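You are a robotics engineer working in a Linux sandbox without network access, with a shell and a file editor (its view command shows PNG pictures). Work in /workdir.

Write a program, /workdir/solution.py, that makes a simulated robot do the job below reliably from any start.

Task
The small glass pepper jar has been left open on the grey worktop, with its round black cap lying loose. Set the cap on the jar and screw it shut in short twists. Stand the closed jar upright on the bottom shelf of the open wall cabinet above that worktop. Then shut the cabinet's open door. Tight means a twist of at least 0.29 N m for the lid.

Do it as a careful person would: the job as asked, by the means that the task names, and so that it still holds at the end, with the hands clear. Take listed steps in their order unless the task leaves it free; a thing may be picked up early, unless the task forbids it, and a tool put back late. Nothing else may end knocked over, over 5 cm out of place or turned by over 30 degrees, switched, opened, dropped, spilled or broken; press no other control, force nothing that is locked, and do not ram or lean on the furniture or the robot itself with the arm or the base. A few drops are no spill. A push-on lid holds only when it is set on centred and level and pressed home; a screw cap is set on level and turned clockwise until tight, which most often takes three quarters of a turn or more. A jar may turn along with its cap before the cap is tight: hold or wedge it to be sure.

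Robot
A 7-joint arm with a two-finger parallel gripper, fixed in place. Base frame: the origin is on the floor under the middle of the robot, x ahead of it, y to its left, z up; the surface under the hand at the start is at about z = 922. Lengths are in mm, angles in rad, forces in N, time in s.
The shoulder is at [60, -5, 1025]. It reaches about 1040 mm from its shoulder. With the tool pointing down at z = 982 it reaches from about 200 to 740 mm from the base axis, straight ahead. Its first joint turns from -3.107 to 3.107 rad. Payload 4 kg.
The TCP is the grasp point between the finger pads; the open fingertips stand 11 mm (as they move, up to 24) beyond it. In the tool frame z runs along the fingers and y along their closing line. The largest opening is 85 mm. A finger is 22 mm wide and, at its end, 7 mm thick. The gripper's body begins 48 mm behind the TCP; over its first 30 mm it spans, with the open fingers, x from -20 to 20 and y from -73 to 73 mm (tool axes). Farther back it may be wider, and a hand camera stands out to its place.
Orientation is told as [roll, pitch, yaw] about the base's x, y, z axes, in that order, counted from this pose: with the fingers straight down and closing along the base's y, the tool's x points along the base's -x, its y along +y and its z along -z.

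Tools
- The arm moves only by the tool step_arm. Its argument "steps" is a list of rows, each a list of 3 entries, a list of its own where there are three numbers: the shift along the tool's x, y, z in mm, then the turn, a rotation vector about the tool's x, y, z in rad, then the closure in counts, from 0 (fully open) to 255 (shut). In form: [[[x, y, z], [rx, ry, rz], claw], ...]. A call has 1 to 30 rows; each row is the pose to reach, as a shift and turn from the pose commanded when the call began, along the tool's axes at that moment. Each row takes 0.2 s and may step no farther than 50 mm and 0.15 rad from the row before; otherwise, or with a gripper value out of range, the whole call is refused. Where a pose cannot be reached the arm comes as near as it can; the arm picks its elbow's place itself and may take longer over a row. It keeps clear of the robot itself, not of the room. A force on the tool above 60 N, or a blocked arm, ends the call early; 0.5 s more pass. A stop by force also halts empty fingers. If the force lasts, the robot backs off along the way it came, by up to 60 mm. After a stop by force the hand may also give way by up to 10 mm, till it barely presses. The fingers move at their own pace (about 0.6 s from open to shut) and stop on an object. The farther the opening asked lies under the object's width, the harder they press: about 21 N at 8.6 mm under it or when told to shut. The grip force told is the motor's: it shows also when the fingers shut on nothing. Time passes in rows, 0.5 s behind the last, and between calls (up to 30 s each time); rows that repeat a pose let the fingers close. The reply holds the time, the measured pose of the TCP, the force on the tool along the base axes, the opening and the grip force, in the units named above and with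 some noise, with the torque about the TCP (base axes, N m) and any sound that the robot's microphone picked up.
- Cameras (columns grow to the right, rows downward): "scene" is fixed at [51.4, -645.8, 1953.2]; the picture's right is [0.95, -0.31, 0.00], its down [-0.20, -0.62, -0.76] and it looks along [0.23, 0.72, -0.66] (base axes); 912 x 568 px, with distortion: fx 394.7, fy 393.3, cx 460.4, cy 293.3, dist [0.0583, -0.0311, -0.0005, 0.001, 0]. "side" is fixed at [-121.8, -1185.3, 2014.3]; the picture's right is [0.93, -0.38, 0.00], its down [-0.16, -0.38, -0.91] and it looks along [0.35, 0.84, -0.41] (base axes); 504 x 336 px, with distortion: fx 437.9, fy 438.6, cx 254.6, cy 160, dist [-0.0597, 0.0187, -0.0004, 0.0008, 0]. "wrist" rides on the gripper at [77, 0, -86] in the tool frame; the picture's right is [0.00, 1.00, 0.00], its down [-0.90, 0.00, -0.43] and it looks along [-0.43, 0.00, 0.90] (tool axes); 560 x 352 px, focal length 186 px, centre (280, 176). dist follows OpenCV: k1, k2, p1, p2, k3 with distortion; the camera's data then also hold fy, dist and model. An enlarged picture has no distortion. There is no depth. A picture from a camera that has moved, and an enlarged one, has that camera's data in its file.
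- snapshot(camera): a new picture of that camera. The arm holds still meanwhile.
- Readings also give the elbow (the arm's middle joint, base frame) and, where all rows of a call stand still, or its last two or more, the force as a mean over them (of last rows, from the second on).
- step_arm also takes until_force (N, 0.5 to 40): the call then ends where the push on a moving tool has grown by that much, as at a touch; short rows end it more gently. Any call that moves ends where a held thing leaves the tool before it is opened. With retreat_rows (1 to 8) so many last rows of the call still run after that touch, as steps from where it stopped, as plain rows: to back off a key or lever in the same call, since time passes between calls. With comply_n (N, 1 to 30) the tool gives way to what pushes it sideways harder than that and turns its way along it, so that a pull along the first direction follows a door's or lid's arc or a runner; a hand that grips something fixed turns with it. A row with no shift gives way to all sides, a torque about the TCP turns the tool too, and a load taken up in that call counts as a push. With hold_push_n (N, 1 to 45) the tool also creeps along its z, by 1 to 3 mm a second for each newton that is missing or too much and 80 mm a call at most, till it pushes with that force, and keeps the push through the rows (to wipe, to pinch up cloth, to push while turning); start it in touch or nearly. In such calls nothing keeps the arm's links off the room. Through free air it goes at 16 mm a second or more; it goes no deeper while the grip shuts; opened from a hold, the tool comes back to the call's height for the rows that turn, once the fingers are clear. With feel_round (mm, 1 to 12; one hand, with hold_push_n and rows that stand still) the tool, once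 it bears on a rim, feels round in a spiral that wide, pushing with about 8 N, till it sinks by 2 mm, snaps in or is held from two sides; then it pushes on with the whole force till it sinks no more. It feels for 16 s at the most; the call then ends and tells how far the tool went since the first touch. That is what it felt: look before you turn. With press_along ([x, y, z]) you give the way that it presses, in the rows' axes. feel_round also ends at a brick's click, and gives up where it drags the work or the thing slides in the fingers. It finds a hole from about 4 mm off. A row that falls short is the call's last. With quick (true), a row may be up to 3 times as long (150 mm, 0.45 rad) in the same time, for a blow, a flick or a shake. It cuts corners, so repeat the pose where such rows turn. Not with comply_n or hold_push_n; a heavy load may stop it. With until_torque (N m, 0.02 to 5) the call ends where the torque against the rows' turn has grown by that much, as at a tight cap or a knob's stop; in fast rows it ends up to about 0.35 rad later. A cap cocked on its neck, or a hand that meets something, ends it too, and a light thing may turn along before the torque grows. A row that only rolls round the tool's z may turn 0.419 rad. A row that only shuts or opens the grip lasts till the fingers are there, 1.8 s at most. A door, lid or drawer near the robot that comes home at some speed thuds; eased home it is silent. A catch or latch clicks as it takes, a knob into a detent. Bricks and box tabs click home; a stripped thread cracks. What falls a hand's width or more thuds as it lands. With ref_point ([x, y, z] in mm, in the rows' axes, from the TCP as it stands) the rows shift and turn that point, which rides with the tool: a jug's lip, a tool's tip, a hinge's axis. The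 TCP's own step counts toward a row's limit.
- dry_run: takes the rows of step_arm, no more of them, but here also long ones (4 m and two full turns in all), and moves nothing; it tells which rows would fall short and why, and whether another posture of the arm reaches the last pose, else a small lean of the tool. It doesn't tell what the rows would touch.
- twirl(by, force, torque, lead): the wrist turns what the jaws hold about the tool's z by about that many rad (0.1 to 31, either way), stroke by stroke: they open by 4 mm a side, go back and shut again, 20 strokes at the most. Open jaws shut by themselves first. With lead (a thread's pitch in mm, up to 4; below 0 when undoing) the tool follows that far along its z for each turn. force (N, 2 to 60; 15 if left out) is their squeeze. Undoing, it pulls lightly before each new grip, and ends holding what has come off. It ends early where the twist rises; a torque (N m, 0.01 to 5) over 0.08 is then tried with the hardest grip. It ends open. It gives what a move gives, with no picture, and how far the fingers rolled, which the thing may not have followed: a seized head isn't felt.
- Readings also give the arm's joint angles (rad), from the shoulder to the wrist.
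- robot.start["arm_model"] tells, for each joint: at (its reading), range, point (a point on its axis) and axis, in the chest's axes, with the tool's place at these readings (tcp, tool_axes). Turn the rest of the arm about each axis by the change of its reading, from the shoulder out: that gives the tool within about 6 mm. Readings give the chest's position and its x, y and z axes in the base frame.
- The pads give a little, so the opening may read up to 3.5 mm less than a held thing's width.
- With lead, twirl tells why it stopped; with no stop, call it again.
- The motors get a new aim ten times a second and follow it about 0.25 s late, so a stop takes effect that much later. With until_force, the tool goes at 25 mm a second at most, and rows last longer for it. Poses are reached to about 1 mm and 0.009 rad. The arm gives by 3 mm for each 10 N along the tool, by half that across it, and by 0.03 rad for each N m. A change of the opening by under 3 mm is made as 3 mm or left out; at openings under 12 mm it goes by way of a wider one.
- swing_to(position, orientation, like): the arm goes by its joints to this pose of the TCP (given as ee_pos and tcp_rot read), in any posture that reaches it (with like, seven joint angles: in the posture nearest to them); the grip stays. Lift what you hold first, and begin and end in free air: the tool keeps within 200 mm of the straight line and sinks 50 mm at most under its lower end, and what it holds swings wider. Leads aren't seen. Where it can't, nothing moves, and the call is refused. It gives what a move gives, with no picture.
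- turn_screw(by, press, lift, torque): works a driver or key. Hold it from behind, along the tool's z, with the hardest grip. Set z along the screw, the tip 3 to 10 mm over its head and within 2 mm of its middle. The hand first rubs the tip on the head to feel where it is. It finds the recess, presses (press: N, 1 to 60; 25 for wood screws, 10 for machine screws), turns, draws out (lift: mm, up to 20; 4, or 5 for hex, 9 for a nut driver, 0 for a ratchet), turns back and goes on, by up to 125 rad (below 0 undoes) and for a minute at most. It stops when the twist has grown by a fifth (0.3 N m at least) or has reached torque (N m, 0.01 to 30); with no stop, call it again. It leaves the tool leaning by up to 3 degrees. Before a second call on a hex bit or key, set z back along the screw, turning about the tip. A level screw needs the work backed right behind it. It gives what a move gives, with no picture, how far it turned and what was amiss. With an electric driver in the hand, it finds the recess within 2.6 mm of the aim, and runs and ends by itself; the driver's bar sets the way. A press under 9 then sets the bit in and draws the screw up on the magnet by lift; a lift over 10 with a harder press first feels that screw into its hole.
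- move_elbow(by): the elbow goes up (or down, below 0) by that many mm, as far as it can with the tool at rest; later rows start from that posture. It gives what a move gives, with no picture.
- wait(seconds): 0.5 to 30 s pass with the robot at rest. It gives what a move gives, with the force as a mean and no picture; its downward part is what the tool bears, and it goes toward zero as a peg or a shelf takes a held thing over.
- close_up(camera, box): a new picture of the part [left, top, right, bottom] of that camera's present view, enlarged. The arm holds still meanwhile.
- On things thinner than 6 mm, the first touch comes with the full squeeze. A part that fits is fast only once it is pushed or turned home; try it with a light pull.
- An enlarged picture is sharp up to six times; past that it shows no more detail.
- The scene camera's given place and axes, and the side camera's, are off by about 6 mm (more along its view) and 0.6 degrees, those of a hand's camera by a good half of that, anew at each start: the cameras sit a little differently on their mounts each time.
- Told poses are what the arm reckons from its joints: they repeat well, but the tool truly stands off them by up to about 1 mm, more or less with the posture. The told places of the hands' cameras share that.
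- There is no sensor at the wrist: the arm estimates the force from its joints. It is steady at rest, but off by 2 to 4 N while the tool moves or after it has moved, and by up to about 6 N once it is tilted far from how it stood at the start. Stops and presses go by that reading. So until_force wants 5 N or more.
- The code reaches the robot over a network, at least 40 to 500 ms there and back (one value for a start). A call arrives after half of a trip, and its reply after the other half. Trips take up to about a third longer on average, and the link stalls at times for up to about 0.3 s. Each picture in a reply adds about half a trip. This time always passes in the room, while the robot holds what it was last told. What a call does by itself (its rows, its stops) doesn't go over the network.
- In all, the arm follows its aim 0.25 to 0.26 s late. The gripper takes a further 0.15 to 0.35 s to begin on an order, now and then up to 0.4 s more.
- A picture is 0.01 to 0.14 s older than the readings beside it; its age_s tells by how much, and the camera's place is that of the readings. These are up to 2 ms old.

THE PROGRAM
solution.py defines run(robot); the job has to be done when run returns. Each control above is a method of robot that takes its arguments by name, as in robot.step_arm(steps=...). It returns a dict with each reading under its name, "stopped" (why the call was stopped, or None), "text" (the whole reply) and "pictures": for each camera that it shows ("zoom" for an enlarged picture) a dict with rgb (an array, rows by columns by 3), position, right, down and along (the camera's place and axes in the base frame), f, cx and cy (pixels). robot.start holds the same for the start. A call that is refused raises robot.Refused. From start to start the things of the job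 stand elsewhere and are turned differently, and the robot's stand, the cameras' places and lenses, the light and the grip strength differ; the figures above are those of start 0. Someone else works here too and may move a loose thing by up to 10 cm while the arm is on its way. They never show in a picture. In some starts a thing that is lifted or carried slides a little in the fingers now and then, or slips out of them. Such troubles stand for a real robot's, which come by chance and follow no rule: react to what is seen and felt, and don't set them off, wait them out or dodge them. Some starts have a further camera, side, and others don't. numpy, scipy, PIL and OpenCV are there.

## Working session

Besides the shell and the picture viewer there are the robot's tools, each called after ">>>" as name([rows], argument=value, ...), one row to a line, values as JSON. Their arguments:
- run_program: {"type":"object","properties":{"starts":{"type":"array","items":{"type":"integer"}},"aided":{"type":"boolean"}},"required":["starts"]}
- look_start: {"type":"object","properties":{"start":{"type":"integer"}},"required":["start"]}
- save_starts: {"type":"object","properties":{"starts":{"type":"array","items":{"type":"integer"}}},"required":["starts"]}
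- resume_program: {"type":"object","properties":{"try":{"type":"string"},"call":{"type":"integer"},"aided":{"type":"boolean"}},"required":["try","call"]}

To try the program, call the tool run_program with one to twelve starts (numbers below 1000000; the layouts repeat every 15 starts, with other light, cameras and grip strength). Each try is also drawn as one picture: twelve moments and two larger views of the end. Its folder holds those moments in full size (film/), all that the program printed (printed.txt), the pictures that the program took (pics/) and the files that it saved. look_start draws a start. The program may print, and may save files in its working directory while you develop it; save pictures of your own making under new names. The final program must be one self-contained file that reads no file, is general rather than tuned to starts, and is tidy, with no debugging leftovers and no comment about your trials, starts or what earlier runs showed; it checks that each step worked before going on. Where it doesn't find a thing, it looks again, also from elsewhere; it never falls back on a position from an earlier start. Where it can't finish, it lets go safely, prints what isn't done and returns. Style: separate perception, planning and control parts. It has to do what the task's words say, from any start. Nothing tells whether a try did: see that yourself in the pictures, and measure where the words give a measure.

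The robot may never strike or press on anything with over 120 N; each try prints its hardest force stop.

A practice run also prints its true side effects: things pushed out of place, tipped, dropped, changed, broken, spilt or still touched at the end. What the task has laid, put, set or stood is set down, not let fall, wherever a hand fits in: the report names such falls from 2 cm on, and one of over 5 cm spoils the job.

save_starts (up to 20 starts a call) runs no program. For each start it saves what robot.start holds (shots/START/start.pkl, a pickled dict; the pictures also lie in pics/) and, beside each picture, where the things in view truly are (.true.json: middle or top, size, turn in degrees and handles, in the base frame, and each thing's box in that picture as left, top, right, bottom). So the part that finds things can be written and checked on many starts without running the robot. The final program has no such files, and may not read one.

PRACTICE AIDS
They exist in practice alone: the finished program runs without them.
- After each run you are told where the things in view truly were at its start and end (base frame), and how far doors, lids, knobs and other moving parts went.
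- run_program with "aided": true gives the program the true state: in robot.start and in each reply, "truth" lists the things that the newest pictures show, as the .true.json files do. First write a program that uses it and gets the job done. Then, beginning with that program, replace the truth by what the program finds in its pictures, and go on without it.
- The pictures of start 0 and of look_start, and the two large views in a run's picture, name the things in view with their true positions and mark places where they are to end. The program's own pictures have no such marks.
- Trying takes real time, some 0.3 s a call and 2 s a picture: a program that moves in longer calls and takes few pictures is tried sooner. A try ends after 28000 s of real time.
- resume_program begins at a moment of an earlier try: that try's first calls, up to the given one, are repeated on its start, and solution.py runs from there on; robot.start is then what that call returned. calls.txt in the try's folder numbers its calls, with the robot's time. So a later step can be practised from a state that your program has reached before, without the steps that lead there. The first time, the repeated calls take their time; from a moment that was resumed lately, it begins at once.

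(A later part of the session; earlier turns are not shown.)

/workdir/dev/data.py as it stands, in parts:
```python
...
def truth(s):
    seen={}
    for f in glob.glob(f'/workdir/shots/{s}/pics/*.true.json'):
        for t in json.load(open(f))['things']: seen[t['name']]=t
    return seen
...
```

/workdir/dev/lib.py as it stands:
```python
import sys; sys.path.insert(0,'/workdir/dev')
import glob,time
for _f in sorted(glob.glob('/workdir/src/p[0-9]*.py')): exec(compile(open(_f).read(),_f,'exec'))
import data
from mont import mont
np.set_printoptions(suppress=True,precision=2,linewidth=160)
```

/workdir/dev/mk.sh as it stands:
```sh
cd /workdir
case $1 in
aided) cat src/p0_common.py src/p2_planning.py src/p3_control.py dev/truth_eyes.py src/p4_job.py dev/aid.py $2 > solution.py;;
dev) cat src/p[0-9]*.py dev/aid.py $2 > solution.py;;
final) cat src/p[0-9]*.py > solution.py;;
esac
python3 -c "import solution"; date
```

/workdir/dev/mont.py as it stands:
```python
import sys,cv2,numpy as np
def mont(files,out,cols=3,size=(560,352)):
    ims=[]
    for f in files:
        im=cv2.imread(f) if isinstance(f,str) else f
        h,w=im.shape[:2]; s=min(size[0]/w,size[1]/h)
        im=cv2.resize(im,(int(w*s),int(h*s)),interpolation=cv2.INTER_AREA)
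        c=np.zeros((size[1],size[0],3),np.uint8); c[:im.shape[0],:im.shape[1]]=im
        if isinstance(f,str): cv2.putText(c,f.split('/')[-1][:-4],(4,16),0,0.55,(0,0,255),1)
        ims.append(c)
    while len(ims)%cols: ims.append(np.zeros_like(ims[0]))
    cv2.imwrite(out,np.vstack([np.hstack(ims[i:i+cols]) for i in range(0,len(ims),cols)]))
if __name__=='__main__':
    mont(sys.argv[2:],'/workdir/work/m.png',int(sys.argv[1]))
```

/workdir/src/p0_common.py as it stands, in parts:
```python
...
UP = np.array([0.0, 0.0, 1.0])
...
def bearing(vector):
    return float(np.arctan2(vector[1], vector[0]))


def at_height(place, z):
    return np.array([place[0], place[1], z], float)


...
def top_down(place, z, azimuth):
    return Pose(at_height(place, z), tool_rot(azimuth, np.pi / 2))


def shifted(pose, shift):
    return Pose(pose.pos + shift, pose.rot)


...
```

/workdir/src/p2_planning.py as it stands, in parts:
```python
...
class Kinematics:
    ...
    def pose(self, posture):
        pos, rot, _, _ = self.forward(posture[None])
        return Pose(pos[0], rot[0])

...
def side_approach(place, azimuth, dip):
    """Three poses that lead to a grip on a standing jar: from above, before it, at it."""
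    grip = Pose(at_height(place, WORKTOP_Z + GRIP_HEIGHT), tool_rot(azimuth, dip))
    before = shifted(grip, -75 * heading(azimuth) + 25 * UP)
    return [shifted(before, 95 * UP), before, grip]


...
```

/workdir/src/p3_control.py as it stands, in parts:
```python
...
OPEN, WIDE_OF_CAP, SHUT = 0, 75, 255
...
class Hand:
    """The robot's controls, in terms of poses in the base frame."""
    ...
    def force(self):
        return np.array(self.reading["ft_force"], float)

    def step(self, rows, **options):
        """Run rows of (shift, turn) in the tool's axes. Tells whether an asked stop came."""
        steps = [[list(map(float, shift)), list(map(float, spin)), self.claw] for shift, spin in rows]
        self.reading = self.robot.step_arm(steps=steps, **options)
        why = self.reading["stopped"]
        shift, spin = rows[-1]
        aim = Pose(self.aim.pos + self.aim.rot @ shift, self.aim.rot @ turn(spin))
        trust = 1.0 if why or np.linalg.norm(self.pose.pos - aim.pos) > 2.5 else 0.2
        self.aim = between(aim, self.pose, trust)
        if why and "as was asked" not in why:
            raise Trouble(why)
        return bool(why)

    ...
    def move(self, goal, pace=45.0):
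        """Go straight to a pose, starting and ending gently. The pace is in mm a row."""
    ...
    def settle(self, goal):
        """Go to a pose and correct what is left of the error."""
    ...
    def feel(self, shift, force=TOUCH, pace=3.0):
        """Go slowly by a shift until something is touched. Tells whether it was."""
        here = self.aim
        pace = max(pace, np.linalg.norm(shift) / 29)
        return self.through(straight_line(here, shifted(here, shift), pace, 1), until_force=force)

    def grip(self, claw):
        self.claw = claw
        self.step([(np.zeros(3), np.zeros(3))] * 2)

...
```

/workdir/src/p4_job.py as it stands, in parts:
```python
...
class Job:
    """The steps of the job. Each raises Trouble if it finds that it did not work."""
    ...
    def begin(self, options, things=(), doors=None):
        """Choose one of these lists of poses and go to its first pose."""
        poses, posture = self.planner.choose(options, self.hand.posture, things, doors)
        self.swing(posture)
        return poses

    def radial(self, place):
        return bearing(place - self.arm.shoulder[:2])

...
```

```bash
cd /workdir && cat dev/x1.py; sed -n '70,82p;105,112p' runs/019_start7/log.txt | cut -c1-210; grep -n "snapshot" runs/019_start7/log.txt | cut -c1-200 | sed -n '8,12p'
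```

```text
def _run(robot):
    h=Hand(robot); h.claw=SHUT; az=bearing(h.pose.rot[:,0]); rim=1022
    def tr():
        robot.snapshot(camera='wrist'); j=robot.truth['spice jar']; l=robot.truth['lid']
        return j['centre'],j['tilt'],l['centre'],l['tilt']
    def cap_pose(place,ahead,z,tilt):
        rot=tool_rot(az,np.pi/2+tilt)
        return Pose(at_height(place,z)+ahead*heading(az)-24*rot[:,2],rot)
    j=np.array(tr()[0])
    import time
    for ex,ey in ((0,1.5),(1.5,-1.5),(-1.5,-2),(0,3),(3,0),(0,0)):
        p=j[:2]+(ex*heading(az)+ey*heading(az+np.pi/2))[:2]; t0=time.time()
        h.move(cap_pose(p,3.5,rim+7,0.2))
        path=[(3.5,3,.2),(3.5,0.7,.2),(3.5,0.7,.2),(2,.7,.2),(0,.7,.2),(-2,.7,.2),(-3.5,.5,.2),(-3.5,0,.2),(-3.5,-1,.2),(-3.5,-2,.2),(-3.5,-2.5,.17),(-3.5,-3,.13),(-3.5,-3.5,.09),(-3,-4,.05),(-2.5,-4.5,.02),(-1.5,-5,0),(0,-6,0)]
        t=h.through([cap_pose(p,a,rim+d,k) for a,d,k in path],until_force=10)
        r=tr(); print('err',ex,ey,'hook',t,(h.pose.pos+24*h.pose.rot[:,2])[2],h.force,r,h.reading['stopped'] and h.reading['stopped'][:18])
        h.move(top_down(h.pose.pos,1056,az),6); r=tr(); j=np.array(r[0]); print(time.time()-t0)
        if j[2]>974: print('engaged'); return
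70 tighten_cap/twist t 134.8 p [561.3, -240.1, 984.7] F [-0.6, -0.3, -0.3] M [0.15, -0.05, -0.06] w 85.2 0.1 q [-0.37  0.63  0.15  1.17 -0.09  1.35 -0.05]  
71 tighten_cap/twist t 135.7 p [561.0, -240.7, 984.7] F [-1.2, 0.4, 1.1] M [0.02, -0.19, -0.08] w 85.2 0.1 q [-0.35  0.63  0.18  1.17 -0.1   1.35 -0.16]  
72 tighten_cap/twist t 136.8 p [561.1, -239.9, 984.4] F [-0.5, -0.6, 0.1] M [0.18, -0.12, -0.01] w 85.2 0.0 q [-0.34  0.64  0.21  1.16 -0.12  1.36 -0.27]  
73 tighten_cap/twist t 137.8 p [561.0, -240.2, 984.8] F [-0.7, 0.5, 1.3] M [0.0, -0.05, -0.03] w 85.2 0.1 q [-0.33  0.64  0.23  1.16 -0.14  1.36 -0.37]  
74 tighten_cap/twist t 138.7 p [561.8, -239.5, 985.1] F [-1.2, -2.4, 0.1] M [0.37, -0.18, -0.13] w 85.2 0.0 q [-0.32  0.64  0.26  1.17 -0.16  1.36 -0.48]  
75 tighten_cap/settle/move t 142.1 p [561.4, -240.0, 985.5] F [-1.8, -0.3, 0.4] M [0.03, -0.4, -0.03] w 85.2 0.1 q [-0.46  0.63 -0.02  1.16  0.01  1.34  0.59]  
76 tighten_cap/feel t 143.9 p [561.2, -239.9, 978.0] F [-2.6, -0.8, 1.0] M [0.19, -0.44, 0.06] w 85.2 0.0 q [-0.46  0.64 -0.02  1.18  0.01  1.32  0.59]  stopped in row 5: the force on the tool changed by as muc
77 tighten_cap t 145.6 p [562.4, -240.3, 977.6] F [-9.3, 3.9, 37.5] M [-0.11, -0.4, -0.03] w 85.2 0.1 q [-0.46  0.62 -0.02  1.21  0.01  1.29  0.59]  mean force: [-6.92, 1.68, 24.13]
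78 tighten_cap/twist t 146.5 p [562.9, -240.1, 977.4] F [-7.5, 4.9, 41.2] M [-0.4, -0.06, 0.18] w 85.2 0.1 q [-0.44  0.63  0.01  1.19 -0.01  1.3   0.48]  
79 tighten_cap/twist t 147.5 p [564.5, -240.0, 977.4] F [-4.9, 5.7, 45.1] M [-0.55, 0.07, 0.16] w 85.2 0.0 q [-0.42  0.64  0.04  1.18 -0.03  1.31  0.38]  
80 tighten_cap/twist t 148.4 p [565.8, -240.1, 977.3] F [-5.1, 5.1, 47.9] M [-0.47, -0.08, 0.15] w 85.2 0.0 q [-0.41  0.65  0.07  1.17 -0.04  1.33  0.28]  
81 tighten_cap/twist t 149.3 p [566.3, -240.7, 977.3] F [-3.2, 2.5, 49.5] M [-0.08, 0.01, 0.17] w 85.2 0.0 q [-0.4   0.65  0.1   1.16 -0.06  1.33  0.17]  
82 tighten_cap/twist t 150.5 p [566.9, -241.8, 977.3] F [-1.6, 1.4, 52.6] M [0.0, 0.17, 0.24] w 85.2 0.0 q [-0.38  0.65  0.13  1.15 -0.08  1.34  0.06]  
105 locate_closed/zoom/peek snapshot wrist ('spice jar', [567.0, -247.0, 972.0], 2.0, 0) ('lid', [567.0, -247.0, 1017.0], -16.0, 0) 90.0
106 tighten_cap/locate_closed/zoom close_up wrist ('spice jar', [566.0, -247.0, 972.0], 2.0, 0) ('lid', [566.0, -247.0, 1017.0], -16.0, 0) 90.0
107 tighten_cap/move t 178.4 p [560.4, -239.4, 1106.1] F [0.0, 0.8, -0.9] M [0.01, 0.02, -0.09] w 85.2 0.1 q [-0.38  0.61  0.17  0.81 -0.1   1.72  0.05]  
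108 begin/swing/swing t 182.8 p [659.7, -300.3, 1141.9] F [0.4, 0.7, -0.7] M [-0.16, 0.07, -0.16] w 85.2 0.1 q [-0.63  0.61 -0.31  0.81  0.14  1.32  0.09] want [-0.63  0.61 -0.31  0.81  0.14  1.32  0.08] 
109 begin/swing/swing t 186.2 p [710.1, -289.7, 1141.0] F [0.5, -0.8, -1.5] M [0.0, -0.09, -0.04] w 85.2 0.1 q [-1.11  0.88 -1.31  0.98  0.57  1.03  0.25] want [-1.11  0.88 -1.31  0.98  0.57  1.04  0.25] 
110 begin/swing/swing t 189.3 p [632.1, -300.2, 1233.1] F [0.9, 2.0, 1.2] M [-0.17, 0.21, -0.44] w 85.2 0.1 q [-1.65  1.03 -1.74  1.64  0.87  0.29  0.3 ] want [-1.65  1.03 -1.75  1.64  0.91  0.3   0.27] 
111 begin/swing/swing t 191.5 p [486.9, -251.4, 1104.7] F [1.0, 0.9, 0.6] M [-0.21, 0.09, -0.21] w 85.2 0.0 q [-2.03  1.18 -1.71  2.15  0.87  0.09  0.3 ] want [-2.03  1.18 -1.71  2.15  0.92  0.1   0.25] 
112 shelve_jar/take_jar/move t 193.0 p [487.2, -251.4, 1008.7] F [3.1, 0.3, 0.0] M [-0.24, 0.04, 0.11] w 85.2 0.1 q [-1.98  1.26 -1.41  2.24  0.98 -0.13  0.43]  
62:62 locate_closed/zoom/peek snapshot wrist ('spice jar', [561.0, -240.0, 972.0], 122.0, 0) ('lid', [561.0, -240.0, 1017.0], 119.0, 0) 90.0
89:89 locate_closed/zoom/peek snapshot wrist ('spice jar', [565.0, -243.0, 972.0], 69.0, 0) ('lid', [565.0, -244.0, 1017.0], 51.0, 0) 90.0
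105:105 locate_closed/zoom/peek snapshot wrist ('spice jar', [567.0, -247.0, 972.0], 2.0, 0) ('lid', [567.0, -247.0, 1017.0], -16.0, 0) 90.0
113:113 locate_jar/zoom/peek snapshot wrist ('spice jar', [567.0, -247.0, 972.0], 2.0, 0) ('lid', [567.0, -247.0, 1017.0], -16.0, 0) 90.0
118:118 shelve_jar/peek snapshot wrist ('spice jar', [561.0, -240.0, 1032.0], 1.0, 0) ('lid', [561.0, -240.0, 1076.0], -16.0, 0) 90.0
```

```bash
cd /workdir && cat > dev/x3.py <<'E'
def _run(robot):
    h=Hand(robot); az=bearing(h.pose.rot[:,0]); Z=np.zeros(3)
    def tr():
        robot.snapshot(camera='wrist'); j=robot.truth['spice jar']; l=robot.truth['lid']; return np.array(j['centre'][:2]),j['yaw'],(l['yaw']-j['yaw']+180)%360-180,j['tilt']
    j=tr()[0]; print(tr())
    def tw(T,n=25,d=0.02):
        a0=bearing(h.pose.rot[:,0]); m0=h.reading['moment'][2]
        st=h.step([(Z,[0,0,d*k]) for k in range(1,n+1)],until_torque=T)
        return st,round(a0-bearing(h.pose.rot[:,0]),3),m0,h.reading['moment'][2],h.force,(h.reading['stopped'] or '')[:100]
    for T in (0.03,0.06,0.1,0.15):
        h.settle(top_down(j,988,az)); print('air',T,tw(T))
    for T in (0.1,0.15,0.2,0.25,0.29,0.33,0.38,0.45):
        h.settle(top_down(j,984,az)); h.feel(-14*UP); h.step([(Z,Z)]*5,hold_push_n=42)
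        for _ in range(3):
            up=h.pose.rot.T@np.cross(h.pose.rot[:,2],-UP)
            h.step([([0,0,np.clip((54-h.force[2])*0.35,-2,4)],0.7*up)])
        f=h.force; r=tw(T)
        h.step([([0,0,-9.0*k],Z) for k in range(1,4)]); t=tr(); j=t[0]
        print('load',T,f,r,t)
E
bash dev/mk.sh aided dev/x3.py
```

```text
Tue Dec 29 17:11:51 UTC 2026
```

>>> resume_program(try="runs/019_start7", call=75, aided=true)

```text
start 7: the program ran to its end; ended at 145 s after 4 calls; force stops 0; side effects: none; picture: runs/021_start7/film.png
truly, at the start (base frame, mm): spice jar middle [578.0, -199.0, 972.0], turned 141.0 degrees; near wall cabinet left door middle [448.0, 237.0, 1748.0], turned to 90.0 degrees (shut 0.0, open 100.0); lid middle [550.0, -100.0, 931.0], turned 0.0 degrees; near base cabinet drawer middle [612.0, -48.0, 772.0], slid to 0.0 (shut 0.0, open 360.0)
truly, at the end (base frame, mm): spice jar middle [561.0, -240.0, 972.0], turned 122.0 degrees; near wall cabinet left door middle [448.0, 237.0, 1748.0], turned to 90.0 degrees (shut 0.0, open 100.0); lid middle [561.0, -240.0, 1017.0], turned 119.0 degrees; near base cabinet drawer middle [612.0, -48.0, 772.0], slid to 0.0 (shut 0.0, open 360.0)
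truly, parts that move: near wall cabinet left door turns from 0 (shut) to 100 (open) degrees: 90 at the start, 90 to 90 on the way, 90 at the end; near base cabinet drawer slides from 0 (shut) to 360 (open) mm: 0 at the start, 0 to 0 on the way, 0 at the end
(array([ 561., -240.]), 122.0, -3.0, 0)
Traceback (most recent call last):
  File "solution.py", line 781, in run
    try: _run(Spy(robot))
         ~~~~^^^^^^^^^^^^
  File "solution.py", line 793, in _run
    h.settle(top_down(j,988,az)); print('air',T,tw(T))
                                                ~~^^^
  File "solution.py", line 790, in tw
    st=h.step([(Z,[0,0,d*k]) for k in range(1,n+1)],until_torque=T)
  File "solution.py", line 493, in step
    raise Trouble(why)
<run_path>.Trouble: stopped in row 3: the torque grew by the amount asked; the commanded pose is now the measured one
```

```bash
cd /workdir && sed -i 's/if why and "as was asked" not in why:/if why and "asked" not in why:/' src/p3_control.py && bash dev/mk.sh aided dev/x3.py
```

```text
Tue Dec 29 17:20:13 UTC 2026
```

>>> resume_program(try="runs/019_start7", call=75, aided=true)

```text
start 7: the program ran to its end; ended at 294 s after 87 calls; force stops 0; side effects: spice jar/cap is still touched; picture: runs/022_start7/film.png
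truly, at the start (base frame, mm): spice jar middle [578.0, -199.0, 972.0], turned 141.0 degrees; near wall cabinet left door middle [448.0, 237.0, 1748.0], turned to 90.0 degrees (shut 0.0, open 100.0); lid middle [550.0, -100.0, 931.0], turned 0.0 degrees; near base cabinet drawer middle [612.0, -48.0, 772.0], slid to 0.0 (shut 0.0, open 360.0)
truly, at the end (base frame, mm): spice jar middle [586.0, -240.0, 972.0], turned 62.0 degrees; near wall cabinet left door middle [448.0, 237.0, 1748.0], turned to 90.0 degrees (shut 0.0, open 100.0); lid middle [586.0, -240.0, 1017.0], turned 46.0 degrees; near base cabinet drawer middle [612.0, -48.0, 772.0], slid to 0.0 (shut 0.0, open 360.0)
truly, parts that move: near wall cabinet left door turns from 0 (shut) to 100 (open) degrees: 90 at the start, 90 to 90 on the way, 90 at the end; near base cabinet drawer slides from 0 (shut) to 360 (open) mm: 0 at the start, 0 to 0 on the way, 0 at the end
(array([ 561., -240.]), 122.0, -3.0, 0)
air 0.03 (True, 0.022, -0.09, -0.07, array([-0.9, -0.3, -0.3]), 'stopped in row 3: the torque grew by the amount asked; the commanded pose is now the measured one')
air 0.06 (True, 0.232, -0.09, 0.04, array([-0.2, -0.8,  1.5]), 'stopped in row 14: the torque grew by the amount asked; the commanded pose is now the measured one')
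air 0.1 (False, 0.502, 0.01, -0.01, array([-2.7,  0.2,  0.6]), '')
air 0.15 (False, 0.503, 0.04, -0.09, array([-0.5, -0.8, -0.9]), '')
load 0.1 [-10.    4.7  50.2] (True, 0.095, 0.03, 0.06, array([-2.1,  0.9,  4.3]), 'stopped in row 6: the torque grew by the amount asked; the commanded pose is now the measured one') (array([ 562., -241.]), 121.0, -8.0, 0)
load 0.15 [-7.2  2.8 50.9] (True, 0.01, -0.04, -0.02, array([-0.5,  0.1,  2. ]), 'stopped in row 3: the torque grew by the amount asked; the commanded pose is now the measured one') (array([ 563., -241.]), 122.0, -9.0, 0)
load 0.2 [-8.6  6.  51.7] (True, 0.244, -0.02, -0.1, array([-1.9,  3.2,  4.9]), 'stopped in row 14: the torque grew by the amount asked; the commanded pose is now the measured one') (array([ 567., -241.]), 111.0, -12.0, 0)
load 0.25 [-9.9  2.4 51.6] (True, 0.203, 0.02, 0.06, array([-0.3,  1.5,  5.4]), 'stopped in row 12: the torque grew by the amount asked; the commanded pose is now the measured one') (array([ 570., -239.]), 100.0, -13.0, 0)
load 0.29 [-8.7  4.8 50.7] (False, 0.484, 0.03, 0.23, array([-0.7, -0.4, 47.3]), '') (array([ 574., -240.]), 76.0, -16.0, 1)
load 0.33 [-8.9  3.6 50.6] (True, 0.271, -0.07, 0.11, array([-1.2,  1.8,  5.7]), 'stopped in row 15: the torque grew by the amount asked; the commanded pose is now the measured one') (array([ 576., -239.]), 89.0, -16.0, 0)
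load 0.38 [-9.2  2.2 52.5] (False, 0.482, -0.04, 0.18, array([-0.3, -0.2, 47.7]), '') (array([ 581., -241.]), 61.0, -15.0, 1)
load 0.45 [-10.9   4.1  50.2] (False, 0.49, -0.05, 0.18, array([-0.2,  2.6, 48.4]), '') (array([ 586., -240.]), 62.0, -16.0, 1)
```

```bash
cd /workdir && cat > dev/x4.py <<'E'
def _run(robot):
    h=Hand(robot); az=bearing(h.pose.rot[:,0]); Z=np.zeros(3)
    def tr():
        robot.snapshot(camera='wrist'); j=robot.truth['spice jar']; l=robot.truth['lid']; return np.array(j['centre'][:2]),j['yaw'],(l['yaw']-j['yaw']+180)%360-180,j['tilt']
    j=tr()[0]; print(tr())
    for push in (15,24,32):
        h.claw=WIDE_OF_CAP
        h.move(top_down(j,1031,az)); h.settle(top_down(j,1031,az)); h.grip(SHUT)
        z0=h.pose.pos[2]; P=h.pose
        for i in range(9):
            up=h.pose.rot.T@np.cross(h.pose.rot[:,2],-UP)
            side=h.pose.rot.T@at_height(h.force,0)*0.1
            h.step([(side+[0,0,np.clip((push-h.force[2])*0.3,-2,3.5)],0.6*up+[0,0,0.08*(i>2)])])
            if i in(2,5,8): print(' ',push,i,h.force,h.reading['moment'],h.pose.pos-P.pos,h.width,h.reading['grip_force'])
        m=h.reading['moment'][2]; t=tr(); h.grip(WIDE_OF_CAP); print(push,t,'release',m-h.reading['moment'][2]); j=tr()[0]
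    h.claw=OPEN; h.move(top_down(j,1031,az)); h.settle(top_down(j,984,az)); h.feel(-14*UP); h.step([(Z,Z)]*5,hold_push_n=35)
    for sgn in (1,-1):
      for i in range(7):
        up=h.pose.rot.T@np.cross(h.pose.rot[:,2],-UP)
        h.step([([0,2.5*sgn,np.clip((35-h.force[2])*0.3,-2,3)],0.6*up)]); print('drag',h.pose.rot.T@h.force,h.pose.pos[2],tr() if i in(3,6) else '')
    h.step([([0,0,-9.0*k],Z) for k in range(1,6)])
E
bash dev/mk.sh aided dev/x4.py
```

```text
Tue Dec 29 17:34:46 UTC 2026
```

>>> resume_program(try="runs/019_start7", call=75, aided=true)

```text
start 7: the program ran to its end; ended at 213 s after 70 calls; force stops 0; side effects: none; picture: runs/023_start7/film.png
truly, at the start (base frame, mm): spice jar middle [578.0, -199.0, 972.0], turned 141.0 degrees; near wall cabinet left door middle [448.0, 237.0, 1748.0], turned to 90.0 degrees (shut 0.0, open 100.0); lid middle [550.0, -100.0, 931.0], turned 0.0 degrees; near base cabinet drawer middle [612.0, -48.0, 772.0], slid to 0.0 (shut 0.0, open 360.0)
truly, at the end (base frame, mm): spice jar middle [562.0, -236.0, 972.0], turned 48.0 degrees; near wall cabinet left door middle [448.0, 237.0, 1748.0], turned to 90.0 degrees (shut 0.0, open 100.0); lid middle [562.0, -236.0, 1017.0], turned 38.0 degrees; near base cabinet drawer middle [612.0, -48.0, 772.0], slid to 0.0 (shut 0.0, open 360.0)
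truly, parts that move: near wall cabinet left door turns from 0 (shut) to 100 (open) degrees: 90 at the start, 90 to 90 on the way, 90 at the end; near base cabinet drawer slides from 0 (shut) to 360 (open) mm: 0 at the start, 0 to 0 on the way, 0 at the end
(array([ 561., -240.]), 122.0, -3.0, 0)
  15 2 [-3.1 -1.  11.6] [0.37, -0.06, -0.1] [-0.4  0.2  0. ] 38.9 28.1
  15 5 [-0.8  0.9 15.1] [0.16, 0.22, 0.02] [-1.2  0.2  0.1] 38.9 27.6
  15 8 [-3.3  2.4 14.5] [0.34, -0.42, 0.08] [-1.   1.3 -0.1] 38.9 28.1
15 (array([ 560., -238.]), 98.0, -6.0, 0) release 0.12
  24 2 [-1.8 -0.6 13.3] [0.15, -0.04, 0.02] [-0.3  0.   0. ] 38.9 27.5
  24 5 [-2.2  1.  20.8] [0.15, 0.22, 0.15] [-1.  -0.3 -0.2] 38.9 28.3
  24 8 [-2.7  2.1 21.8] [0.38, -0.55, 0.14] [-0.1  1.5 -0.3] 38.9 27.8
24 (array([ 559., -235.]), 74.0, -9.0, 0) release 0.1
  32 2 [-4.  -0.3 15.6] [0.32, -0.17, 0.0] [-0.1 -0.1  0. ] 38.9 26.8
  32 5 [-4.3  0.9 29.6] [0.27, -0.18, 0.11] [-0.6 -0.5 -0.3] 38.9 28.1
  32 8 [ 1.2  0.5 29.5] [-0.03, -0.18, 0.2] [ 1.2 -0.1 -0.5] 38.9 27.5
32 (array([ 561., -235.]), 49.0, -11.0, 0) release 0.16
drag [ -5.32  -4.61 -33.98] 977.6 
drag [ -3.48  -6.78 -33.8 ] 978.0 
drag [ -3.52  -7.95 -34.99] 978.4 
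drag [ -4.68  -8.8  -37.17] 978.8 (array([ 563., -238.]), 49.0, -10.0, 3)
drag [ -4.72  -7.86 -37.82] 979.9 
drag [ -4.49  -8.01 -36.9 ] 980.1 
drag [ -3.96  -6.16 -36.58] 980.5 (array([ 564., -242.]), 49.0, -10.0, 8)
drag [ -3.1   -7.14 -37.48] 979.9 
drag [ -4.13  -6.78 -33.37] 979.7 
drag [ -4.9   -7.85 -34.59] 979.1 
drag [ -5.07  -8.99 -33.4 ] 978.5 (array([ 563., -237.]), 49.0, -10.0, 2)
drag [ -4.2   -6.5  -32.73] 978.1 
drag [ -5.52  -4.47 -33.75] 977.6 
drag [ -6.01  -2.24 -34.75] 977.5 (array([ 562., -236.]), 48.0, -10.0, 0)
```

```bash
cd /workdir; cat runs/023_start7/printed.txt | cut -c1-200 | head -20
```

```text
(array([ 561., -240.]), 122.0, -3.0, 0)
  15 2 [-3.1 -1.  11.6] [0.37, -0.06, -0.1] [-0.4  0.2  0. ] 38.9 28.1
  15 5 [-0.8  0.9 15.1] [0.16, 0.22, 0.02] [-1.2  0.2  0.1] 38.9 27.6
  15 8 [-3.3  2.4 14.5] [0.34, -0.42, 0.08] [-1.   1.3 -0.1] 38.9 28.1
15 (array([ 560., -238.]), 98.0, -6.0, 0) release 0.12
  24 2 [-1.8 -0.6 13.3] [0.15, -0.04, 0.02] [-0.3  0.   0. ] 38.9 27.5
  24 5 [-2.2  1.  20.8] [0.15, 0.22, 0.15] [-1.  -0.3 -0.2] 38.9 28.3
  24 8 [-2.7  2.1 21.8] [0.38, -0.55, 0.14] [-0.1  1.5 -0.3] 38.9 27.8
24 (array([ 559., -235.]), 74.0, -9.0, 0) release 0.1
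  32 2 [-4.  -0.3 15.6] [0.32, -0.17, 0.0] [-0.1 -0.1  0. ] 38.9 26.8
  32 5 [-4.3  0.9 29.6] [0.27, -0.18, 0.11] [-0.6 -0.5 -0.3] 38.9 28.1
  32 8 [ 1.2  0.5 29.5] [-0.03, -0.18, 0.2] [ 1.2 -0.1 -0.5] 38.9 27.5
32 (array([ 561., -235.]), 49.0, -11.0, 0) release 0.16
drag [ -5.32  -4.61 -33.98] 977.6 
drag [ -3.48  -6.78 -33.8 ] 978.0 
drag [ -3.52  -7.95 -34.99] 978.4 
drag [ -4.68  -8.8  -37.17] 978.8 (array([ 563., -238.]), 49.0, -10.0, 3)
drag [ -4.72  -7.86 -37.82] 979.9 
drag [ -4.49  -8.01 -36.9 ] 980.1 
drag [ -3.96  -6.16 -36.58] 980.5 (array([ 564., -242.]), 49.0, -10.0, 8)
```

```bash
cd /workdir && python3 - <<'E'
import cv2,numpy as np
a=cv2.imread('shots/0/pics/000_scene.png'); 
import glob
print(glob.glob('shots/0/pics/*'))
a=cv2.resize(a[150:568,330:800],None,fx=2.4,fy=2.4,interpolation=cv2.INTER_CUBIC)
cv2.imwrite('work/a.png',a)
E
python3 dev/mont.py 2 runs/019_start7/pics/000_wrist.png runs/019_start1/pics/004_wrist.png runs/019_start1/pics/144_wrist.png runs/019_start1/pics/153_wrist.png
```

```text
['shots/0/pics/000_wrist.true.json', 'shots/0/pics/000_scene.png', 'shots/0/pics/000_side.true.json', 'shots/0/pics/000_wrist.json', 'shots/0/pics/000_scene.json', 'shots/0/pics/000_scene.true.json', 'shots/0/pics/000_wrist.png', 'shots/0/pics/000_side.json', 'shots/0/pics/000_side.png']
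```

View /workdir/work/a.png

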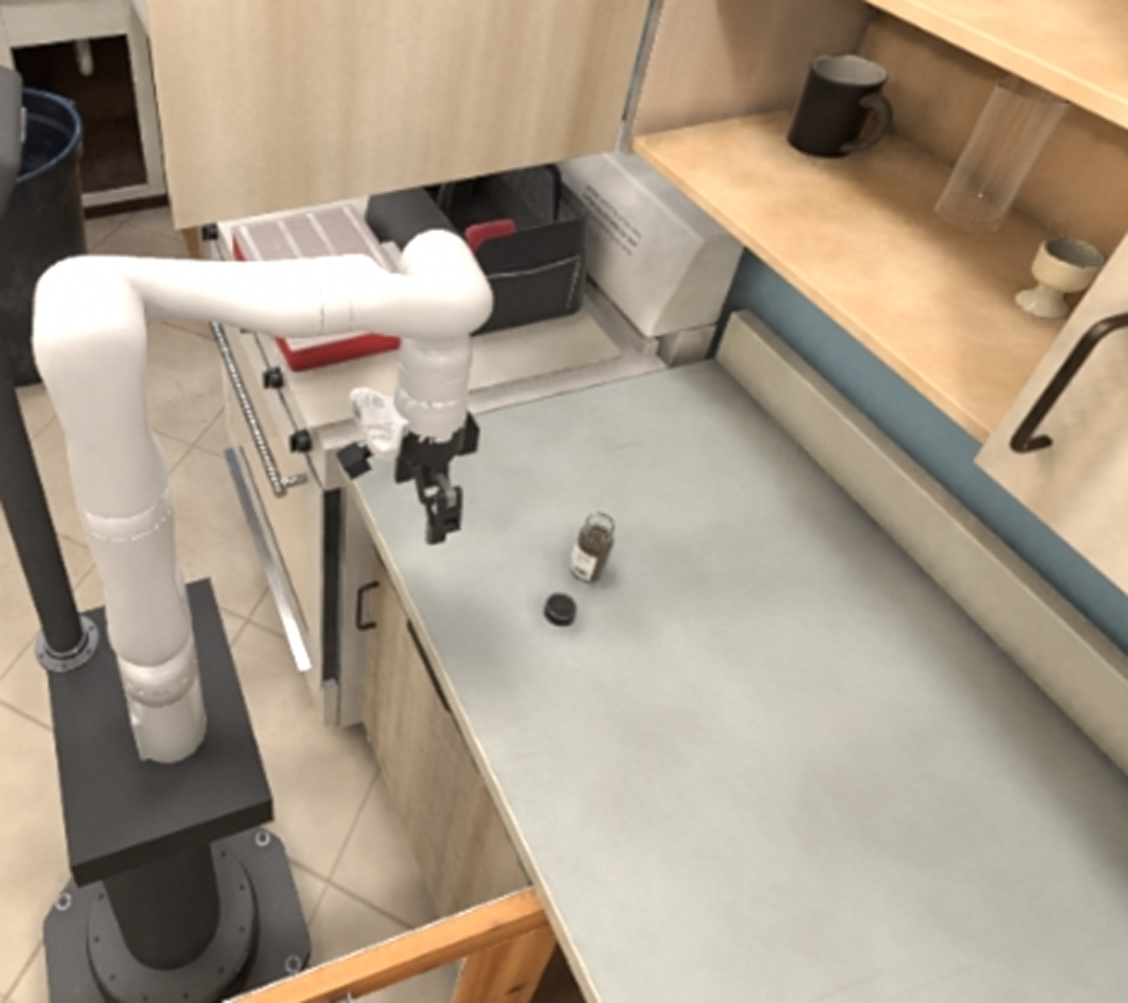

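View /workdir/work/m.png

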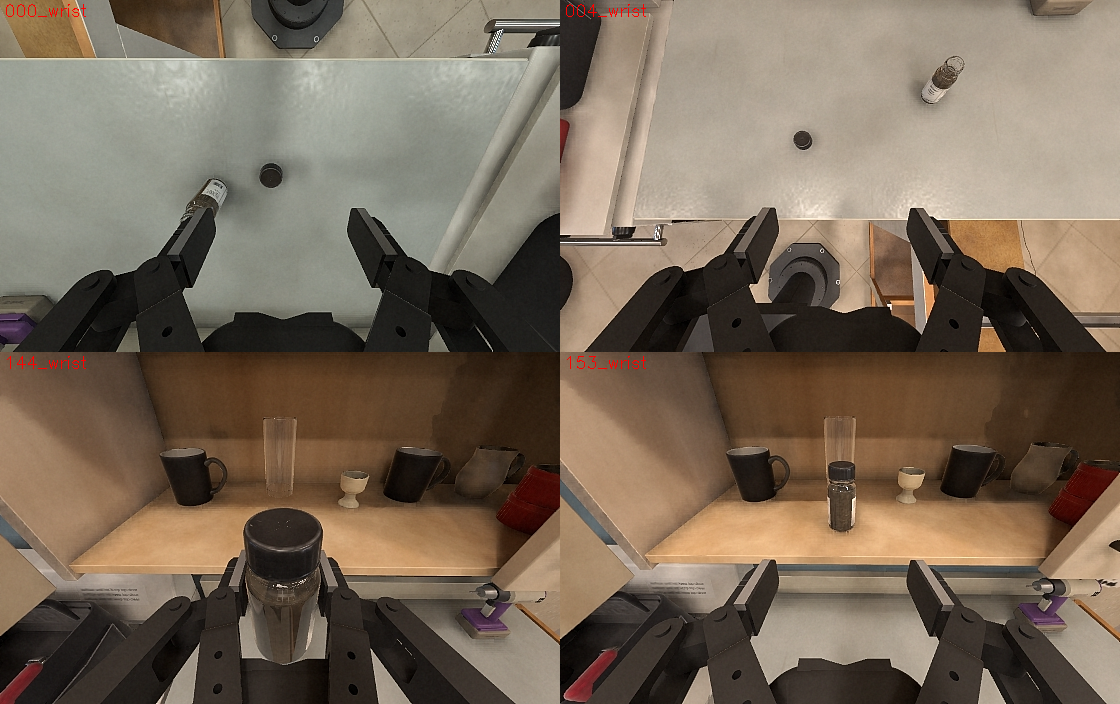

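```bash
cd /workdir && cat > dev/x5.py <<'E'
def _run(robot):
    job=Job(robot); h=job.hand; Z=np.zeros(3)
    def tr(n):
        robot.snapshot(camera='wrist'); j=robot.truth[n]; return np.array(j['centre'][:2]),j['yaw'],j['tilt']
    j=np.array(robot.truth['spice jar']['centre'][:2]); c=np.array(robot.truth['lid']['centre'][:2])
    def drag(name,push,ydir):
        for sgn in (1,-1,-1,1):
            T=[]
            for i in range(4):
                d=3*sgn*ydir-UP*np.clip((push-h.force[2])*0.25,-2,3)
                h.step([(h.aim.rot.T@d,Z)]); T.append([h.force@ydir,h.force[2]])
            print(name,sgn,np.array(T).T.round(1).tolist(),tr(name))
    if robot.start['joint angles'][0]>-9 and j[1]<-150:
        az=job.radial(c); job.begin([[top_down(c,1060,az)]]); h.claw=WIDE_OF_CAP
        h.settle(top_down(c,946,az)); h.grip(SHUT); h.step([(Z,Z)]*5,hold_push_n=25)
        drag('lid',25,h.pose.rot[:,1])
        for sgn in (1,-1,1,-1):
            T=[]
            for i in range(7):
                h.step([([0,0,np.clip((30-h.force[2])*0.25,-2,3)],[0,0,0.1*sgn])]); T.append([h.reading['moment'][2],h.force[2]])
            print('twist cap',sgn,np.array(T)[2:].mean(0),tr('lid'))
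        h.grip(WIDE_OF_CAP); h.move(shifted(h.pose,100*UP))
    else:
        az=job.radial(j); P=[shifted(p,-25*UP) for p in side_approach(j,az+0.4,0.7)]
        P=job.begin([P]); h.move(P[1]); h.move(P[2],20); h.grip(SHUT); h.feel(-8*UP)
        drag('spice jar',22,h.pose.rot[:,1]); drag('spice jar',22,h.pose.rot[:,1])
        h.grip(OPEN); h.move(P[1]); h.move(P[0])
E
bash dev/mk.sh aided dev/x5.py
```

```text
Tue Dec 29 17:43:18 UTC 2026
```

>>> run_program(starts=[7,0], aided=true)

```text
start 7: the program ran to its end; ended at 63 s after 59 calls; force stops 0; side effects: none; picture: runs/024_start7/film.png
truly, at the start (base frame, mm): spice jar middle [578.0, -199.0, 972.0], turned 141.0 degrees; near wall cabinet left door middle [448.0, 237.0, 1748.0], turned to 90.0 degrees (shut 0.0, open 100.0); lid middle [550.0, -100.0, 931.0], turned 0.0 degrees; near base cabinet drawer middle [612.0, -48.0, 772.0], slid to 0.0 (shut 0.0, open 360.0)
truly, at the end (base frame, mm): spice jar middle [578.0, -199.0, 972.0], turned 141.0 degrees; near wall cabinet left door middle [448.0, 237.0, 1748.0], turned to 90.0 degrees (shut 0.0, open 100.0); lid middle [554.0, -97.0, 931.0], turned -1.0 degrees; near base cabinet drawer middle [612.0, -48.0, 772.0], slid to 0.0 (shut 0.0, open 360.0)
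truly, parts that move: near wall cabinet left door turns from 0 (shut) to 100 (open) degrees: 90 at the start, 90 to 90 on the way, 90 at the end; near base cabinet drawer slides from 0 (shut) to 360 (open) mm: 0 at the start, 0 to 0 on the way, 0 at the end
lid 1 [[-1.8, -4.2, -9.1, -11.3], [23.2, 22.5, 22.8, 23.3]] (array([ 552., -104.]), 0.0, 0)
lid -1 [[-5.4, -2.7, 1.5, 6.0], [24.8, 24.9, 26.3, 24.5]] (array([ 552., -105.]), 0.0, 0)
lid -1 [[8.5, 10.6, 10.4, 10.5], [24.3, 25.6, 25.6, 24.2]] (array([555., -97.]), -1.0, 0)
lid 1 [[7.0, 3.0, -1.8, -5.5], [23.8, 25.1, 25.2, 25.7]] (array([555., -96.]), 0.0, 0)
twist cap 1 [ 0.25 28.04] (array([ 560., -109.]), -40.0, 1)
twist cap -1 [-0.33 31.22] (array([554., -97.]), -1.0, 0)
twist cap 1 [ 0.3  28.46] (array([ 560., -109.]), -40.0, 1)
twist cap -1 [-0.28 31.32] (array([554., -97.]), -1.0, 0)

start 0: the program ran to its end; ended at 51 s after 50 calls; force stops 0; side effects: none; picture: runs/024_start0/film.png
truly, at the start (base frame, mm): spice jar middle [615.0, -54.0, 972.0], turned -155.0 degrees; near wall cabinet left door middle [448.0, 237.0, 1748.0], turned to 90.0 degrees (shut 0.0, open 100.0); lid middle [550.0, -100.0, 931.0], turned 0.0 degrees; near base cabinet drawer middle [612.0, -48.0, 772.0], slid to 0.0 (shut 0.0, open 360.0)
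truly, at the end (base frame, mm): spice jar middle [616.0, -50.0, 972.0], turned -148.0 degrees; near wall cabinet left door middle [448.0, 237.0, 1748.0], turned to 90.0 degrees (shut 0.0, open 100.0); lid middle [550.0, -100.0, 931.0], turned 0.0 degrees; near base cabinet drawer middle [612.0, -48.0, 772.0], slid to 0.0 (shut 0.0, open 360.0)
truly, parts that move: near wall cabinet left door turns from 0 (shut) to 100 (open) degrees: 90 at the start, 90 to 90 on the way, 90 at the end; near base cabinet drawer slides from 0 (shut) to 360 (open) mm: 0 at the start, 0 to 0 on the way, 0 at the end
spice jar 1 [[-0.7, -2.9, -3.8, -3.5], [8.1, 12.0, 17.6, 16.7]] (array([619., -62.]), -154.0, 0)
spice jar -1 [[-0.9, 3.1, 6.1, 6.2], [17.9, 19.4, 19.9, 21.1]] (array([618., -57.]), -154.0, 0)
spice jar -1 [[9.3, 6.8, 3.8, 7.3], [20.4, 18.7, 16.7, 18.4]] (array([615., -48.]), -149.0, 0)
spice jar 1 [[4.4, 0.1, -2.2, -5.9], [20.3, 20.6, 21.5, 16.3]] (array([615., -51.]), -148.0, 0)
spice jar 1 [[-5.2, -5.6, -5.4, -7.2], [16.6, 17.2, 19.1, 21.2]] (array([619., -60.]), -148.0, 0)
spice jar -1 [[-3.8, -0.3, 2.9, 6.3], [20.6, 20.7, 22.0, 21.3]] (array([619., -60.]), -148.0, 0)
spice jar -1 [[6.0, 6.8, 5.9, 5.5], [21.8, 18.5, 20.4, 20.5]] (array([615., -47.]), -148.0, 0)
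spice jar 1 [[2.8, -2.0, -5.6, -4.7], [19.5, 22.5, 23.1, 21.3]] (array([616., -50.]), -148.0, 0)
```

```bash
cd /workdir && cat > dev/x6.py <<'E'
def _run(robot):
    h=Hand(robot); az=bearing(h.pose.rot[:,0]); Z=np.zeros(3)
    def tr():
        robot.snapshot(camera='wrist'); j=robot.truth['spice jar']; l=robot.truth['lid']; return np.array(j['centre'][:2]),j['yaw'],(l['yaw']-j['yaw']+180)%360-180,j['tilt']
    def tw(push,d,n):
        T=[]
        for i in range(n):
            up=h.pose.rot.T@np.cross(h.pose.rot[:,2],-UP)
            side=h.pose.rot.T@at_height(h.force,0)*0.06
            h.step([(side+[0,0,np.clip((push-h.force[2])*0.3,-3,3.5)],0.7*up+[0,0,d])]); T.append([h.reading['moment'][2],*h.force,100*np.linalg.norm(up)])
        return np.array(T)
    def series(tag,push,signs):
        for s in signs:
            T=tw(push,0.08*s,11); print(tag,push,s,T[:,0],'mean %.3f'%T[3:,0].mean(),T[3:,1:].mean(0),tr())
    j=tr()[0]
    h.settle(top_down(j,984,az)); h.feel(-14*UP); tw(56,0,7)
    series('palm',56,(1,)); tw(28,0,3); series('palm',28,(-1,1,-1))
    h.step([([0,0,-9.0*k],Z) for k in range(1,7)]); j=tr()[0]
    h.claw=WIDE_OF_CAP; h.settle(top_down(j,1031,az)); h.grip(SHUT); tw(28,0,4); series('finger',28,(1,-1,1,-1))
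    h.step([([0,0,-8],Z)]); h.grip(OPEN); j=tr()[0]
    h.settle(top_down(j,984,az)); h.feel(-14*UP); tw(56,0,7); series('palm',56,(1,-1))
    h.step([([0,0,-9.0*k],Z) for k in range(1,9)])
E
bash dev/mk.sh aided dev/x6.py
```

```text
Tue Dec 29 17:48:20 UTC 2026
```

>>> resume_program(try="runs/019_start7", call=75, aided=true)

```text
start 7: the program ran to its end; ended at 288 s after 156 calls; force stops 0; side effects: none; picture: runs/025_start7/film.png
truly, at the start (base frame, mm): spice jar middle [578.0, -199.0, 972.0], turned 141.0 degrees; near wall cabinet left door middle [448.0, 237.0, 1748.0], turned to 90.0 degrees (shut 0.0, open 100.0); lid middle [550.0, -100.0, 931.0], turned 0.0 degrees; near base cabinet drawer middle [612.0, -48.0, 772.0], slid to 0.0 (shut 0.0, open 360.0)
truly, at the end (base frame, mm): spice jar middle [556.0, -241.0, 972.0], turned 137.0 degrees; near wall cabinet left door middle [448.0, 237.0, 1748.0], turned to 90.0 degrees (shut 0.0, open 100.0); lid middle [556.0, -241.0, 1017.0], turned 119.0 degrees; near base cabinet drawer middle [612.0, -48.0, 772.0], slid to 0.0 (shut 0.0, open 360.0)
truly, parts that move: near wall cabinet left door turns from 0 (shut) to 100 (open) degrees: 90 at the start, 90 to 90 on the way, 90 at the end; near base cabinet drawer slides from 0 (shut) to 360 (open) mm: 0 at the start, 0 to 0 on the way, 0 at the end
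palm 56 1 [0.09 0.15 0.25 0.18 0.19 0.26 0.31 0.36 0.36 0.38 0.33] mean 0.296 [-1.21  0.67 54.54  0.42] (array([ 564., -241.]), 88.0, -18.0, 0)
palm 28 -1 [-0.13 -0.13 -0.05 -0.12 -0.17 -0.21 -0.16 -0.14 -0.16 -0.1  -0.1 ] mean -0.145 [-0.64  0.46 28.67  0.3 ] (array([ 561., -240.]), 137.0, -18.0, 0)
palm 28 1 [0.19 0.24 0.21 0.12 0.05 0.12 0.07 0.11 0.07 0.12 0.13] mean 0.099 [-0.08 -0.57 28.05  0.32] (array([ 561., -240.]), 88.0, -18.0, 0)
palm 28 -1 [-0.14 -0.13 -0.1  -0.15 -0.19 -0.21 -0.15 -0.18 -0.12 -0.13 -0.07] mean -0.150 [-1.    0.33 28.09  0.34] (array([ 560., -240.]), 137.0, -18.0, 0)
finger 28 1 [0.04 0.1  0.07 0.23 0.17 0.22 0.13 0.21 0.17 0.15 0.2 ] mean 0.185 [-0.1  -0.41 27.22  0.33] (array([ 561., -240.]), 87.0, -18.0, 0)
finger 28 -1 [-0.14 -0.11 -0.18 -0.21 -0.17 -0.18 -0.17 -0.12 -0.14 -0.18 -0.23] mean -0.175 [-1.34  0.15 28.    0.11] (array([ 560., -240.]), 137.0, -18.0, 0)
finger 28 1 [0.1  0.17 0.15 0.21 0.21 0.18 0.21 0.21 0.19 0.12 0.19] mean 0.190 [-1.02  0.3  28.14  0.2 ] (array([ 559., -240.]), 87.0, -18.0, 0)
finger 28 -1 [-0.07 -0.18 -0.21 -0.2  -0.12 -0.09 -0.12 -0.12  0.   -0.05 -0.07] mean -0.096 [-1.3  -0.06 27.8   0.24] (array([ 558., -240.]), 137.0, -18.0, 0)
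palm 56 1 [0.06 0.09 0.15 0.13 0.19 0.29 0.3  0.32 0.41 0.27 0.34] mean 0.281 [-0.88  0.14 54.47  0.46] (array([ 560., -239.]), 89.0, -18.0, 0)
palm 56 -1 [-0.39 -0.36 -0.42 -0.37 -0.4  -0.44 -0.3  -0.33 -0.4  -0.36 -0.37] mean -0.371 [-0.92  0.35 55.7   0.18] (array([ 557., -241.]), 136.0, -17.0, 0)
```

```bash
cd /workdir && cat dev/t4.py dev/t6.py && grep -n "shelve_jar\|shut_door" runs/019_start1/log.txt | tail -8 | cut -c1-230; tail -9 runs/019_start7/log.txt | cut -c1-260
```

```text
from lib import *
for s in range(15):
    d=data.load(s); K=Kitchen(*data.frame(s)); kin=Kinematics(d); P=Planner(kin,K); q0=np.array(d['joint angles']); T=data.truth(s)
    jar=np.array(T['spice jar']['centre'][:2]); cap=K.to_base([-175,-346,0])[:2]
    t=time.time()
    q,e=P.best_posture([survey_pose(K,-430)],q0); out=[s,'survey',round(e,2)]
    if working_room(P,jar[None],cap)[0]<0:
        sp=work_spots(P,jar,cap); poses,q=P.choose(carry_options(P,jar,sp),q,[(cap,20,18)])
        e,qe=P.rehearse(q[None],poses,[(cap,20,18)]); jar=poses[3].pos[:2]; q=qe[0]
        out+=['carry',len(sp),K.from_base(poses[3].pos)[:2].round(),round(np.linalg.norm(poses[3].pos-poses[2].pos)),e[0].round(2),np.arcsin(-poses[0].rot[2,2]).round(2)]
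    az=bearing(jar-kin.shoulder[:2])
    q,e=P.best_posture([top_down(cap,1060,az),top_down(cap,946,az),top_down(cap,1100,az),top_down(jar,1022+HOVER,az),top_down(jar,977,az)],q); out+=['cap',round(e,2)]
    poses,q=P.choose(shelving_options(P,jar),q); e,qe=P.rehearse(q[None],poses); out+=['shelf',e[0].round(2),round(bearing(poses[0].rot[:,2])-az,2),q]
    ths=np.radians(np.arange(90,-1,-10)); P.worktop_empty=True
    opts=[[door_pose(K,ths[0],45,r,l)]+[door_pose(K,a,0,r,l) for a in ths] for r in (420,390) for l in (0.3,0.5)]
    poses,qd=P.choose(opts,qe[0],(),[ths[0]]+list(ths)); e,_=P.rehearse(qd[None],poses,(),[ths[0]]+list(ths)); out+=['door',e[0].round(2),qd]
    print(*out,round(time.time()-t,1))
from lib import *; from logs import parse
for run,s in (('019_start1',1),('019_start7',7)):
    d=data.load(s); K=Kitchen(*data.frame(s)); kin=Kinematics(d); P=Planner(kin,K); prev=None
    for r in parse(run):
        if 'q' not in r: continue
        if 'want' in r:
            if r['n']>120 or np.abs(r['want']-r['q']).max()>0.1:
                f=kin.forward(np.array([r['want'],r['q']])); print(r['n'],'swing dev',np.abs(r['want']-r['q']).max().round(2),'want E',f[2][0,3].round(),'W',f[2][0,5].round(),'T',f[0][0].round(),'got E',f[2][1,3].round())
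        elif prev is not None and np.abs(prev-r['q']).max()>0.35 and 'move' in r['who']:
            e,q=P.rehearse(prev[None],[kin.pose(prev),kin.pose(r['q'])])
            if np.abs(q[0]-r['q']).max()>0.04: print(r['n'],r['who'],'pred',q[0],'got',r['q'])
        prev=r['q']
120:120 shelve_jar/peek snapshot wrist ('spice jar', [875.0, -92.0, 1454.0], 86.0, 0) ('lid', [875.0, -92.0, 1499.0], -22.0, 0) 90.0
121:121 shelve_jar/feel t 200.7 p [873.9, -92.6, 1445.5] F [-0.3, -0.9, 1.1] M [0.1, 0.34, 0.43] w 42.5 34.5 q [-0.07  0.55  0.28  0.69  2.48 -0.55 -2.66]  stopped in row 16: the force on the tool changed by as much as was asked; 
122:122 shelve_jar/grip t 202.3 p [875.4, -92.5, 1445.7] F [-0.3, -0.1, -0.5] M [-0.03, 0.06, 0.36] w 85.2 0.1 q [-0.07  0.56  0.3   0.65  2.49 -0.58 -2.69]  mean force: [-0.15, -0.46, -0.09]
123:123 shelve_jar/move t 204.2 p [786.4, -92.2, 1446.1] F [-0.6, 0.1, 0.1] M [-0.11, 0.27, 0.3] w 85.2 0.1 q [-0.06  0.3   0.25  1.06  2.43 -0.47 -2.51]  
124:124 shelve_jar/peek snapshot wrist ('spice jar', [875.0, -93.0, 1432.0], 86.0, 0) ('lid', [875.0, -93.0, 1477.0], -22.0, 0) 90.0
125:125 shelve_jar/move t 205.9 p [685.4, -94.9, 1469.0] F [0.2, 0.4, -0.4] M [0.1, 0.13, 0.17] w 85.2 0.0 q [-0.05  0.06  0.27  1.28  2.42 -0.5  -2.45]  
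126:126 shelve_jar/peek snapshot wrist ('spice jar', [875.0, -93.0, 1432.0], 86.0, 0) ('lid', [875.0, -93.0, 1477.0], -22.0, 0) 90.0
127:127 shut_door/grip t 207.8 p [685.9, -95.1, 1469.6] F [0.6, 0.0, -1.2] M [0.01, -0.09, 0.17] w 0.0 28.4 q [-0.05  0.06  0.27  1.28  2.42 -0.51 -2.45]  mean force: [0.52, 0.46, -0.89]
127 shelve_jar/move t 220.6 p [636.3, -44.0, 1468.2] F [0.6, 0.3, 2.2] M [-0.1, 0.45, -0.14] w 85.2 0.1 q [-1.81  0.16 -1.87  1.33  0.2   0.49 -0.04]  
128 shelve_jar/peek snapshot wrist ('spice jar', [825.0, -44.0, 1432.0], -7.0, 0) ('lid', [825.0, -44.0, 1477.0], -25.0, 0) 90.0
129 shut_door/grip t 222.8 p [636.3, -43.7, 1468.6] F [2.0, -0.2, 0.3] M [-0.17, 0.12, -0.05] w 0.0 22.7 q [-1.81  0.16 -1.88  1.33  0.2   0.48 -0.04]  mean force: [1.78, -0.01, 0.72]
130 begin/swing/swing t 227.8 p [587.5, 172.8, 1264.1] F [-1.7, 0.1, -0.6] M [-0.14, -0.21, -0.24] w 0.0 22.6 q [-1.13  0.6  -1.61  1.6  -0.24  0.6   0.25] want [-1.13  0.6  -1.61  1.59 -0.25  0.61  0.26] 
131 begin/swing/swing t 230.6 p [346.9, 405.9, 1111.2] F [-3.9, -0.2, -1.4] M [0.25, -0.1, -0.53] w 0.0 22.4 q [-0.44  1.03 -1.33  1.84 -0.7   0.74  0.57] want [-0.44  1.04 -1.34  1.85 -0.69  0.73  0.57] 
132 begin/swing/swing t 233.2 p [199.8, 366.7, 1302.4] F [1.6, 1.9, -2.4] M [0.21, 0.03, 0.03] w 0.0 22.4 q [-0.12  1.18 -1.38  1.89 -1.2   1.3   0.56] want [-0.11  1.2  -1.39  1.89 -1.19  1.29  0.56] 
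133 begin/swing/swing swing_to REFUSED it found no way there; nothing moved
134 begin/swing/swing swing_to REFUSED it found no way there; nothing moved
135 begin/swing/swing t 242.1 p [399.9, 215.2, 1193.8] F [3.2, -6.2, -3.4] M [0.34, 0.22, -0.06] w 0.0 22.8 q [-0.59  0.23 -0.95  1.37 -0.36  1.53  0.39] want [ 0.21  1.36 -1.45  1.93 -1.68  1.84  0.55] stops so far: 1 stopped: the arm was blocked (hand on som
```

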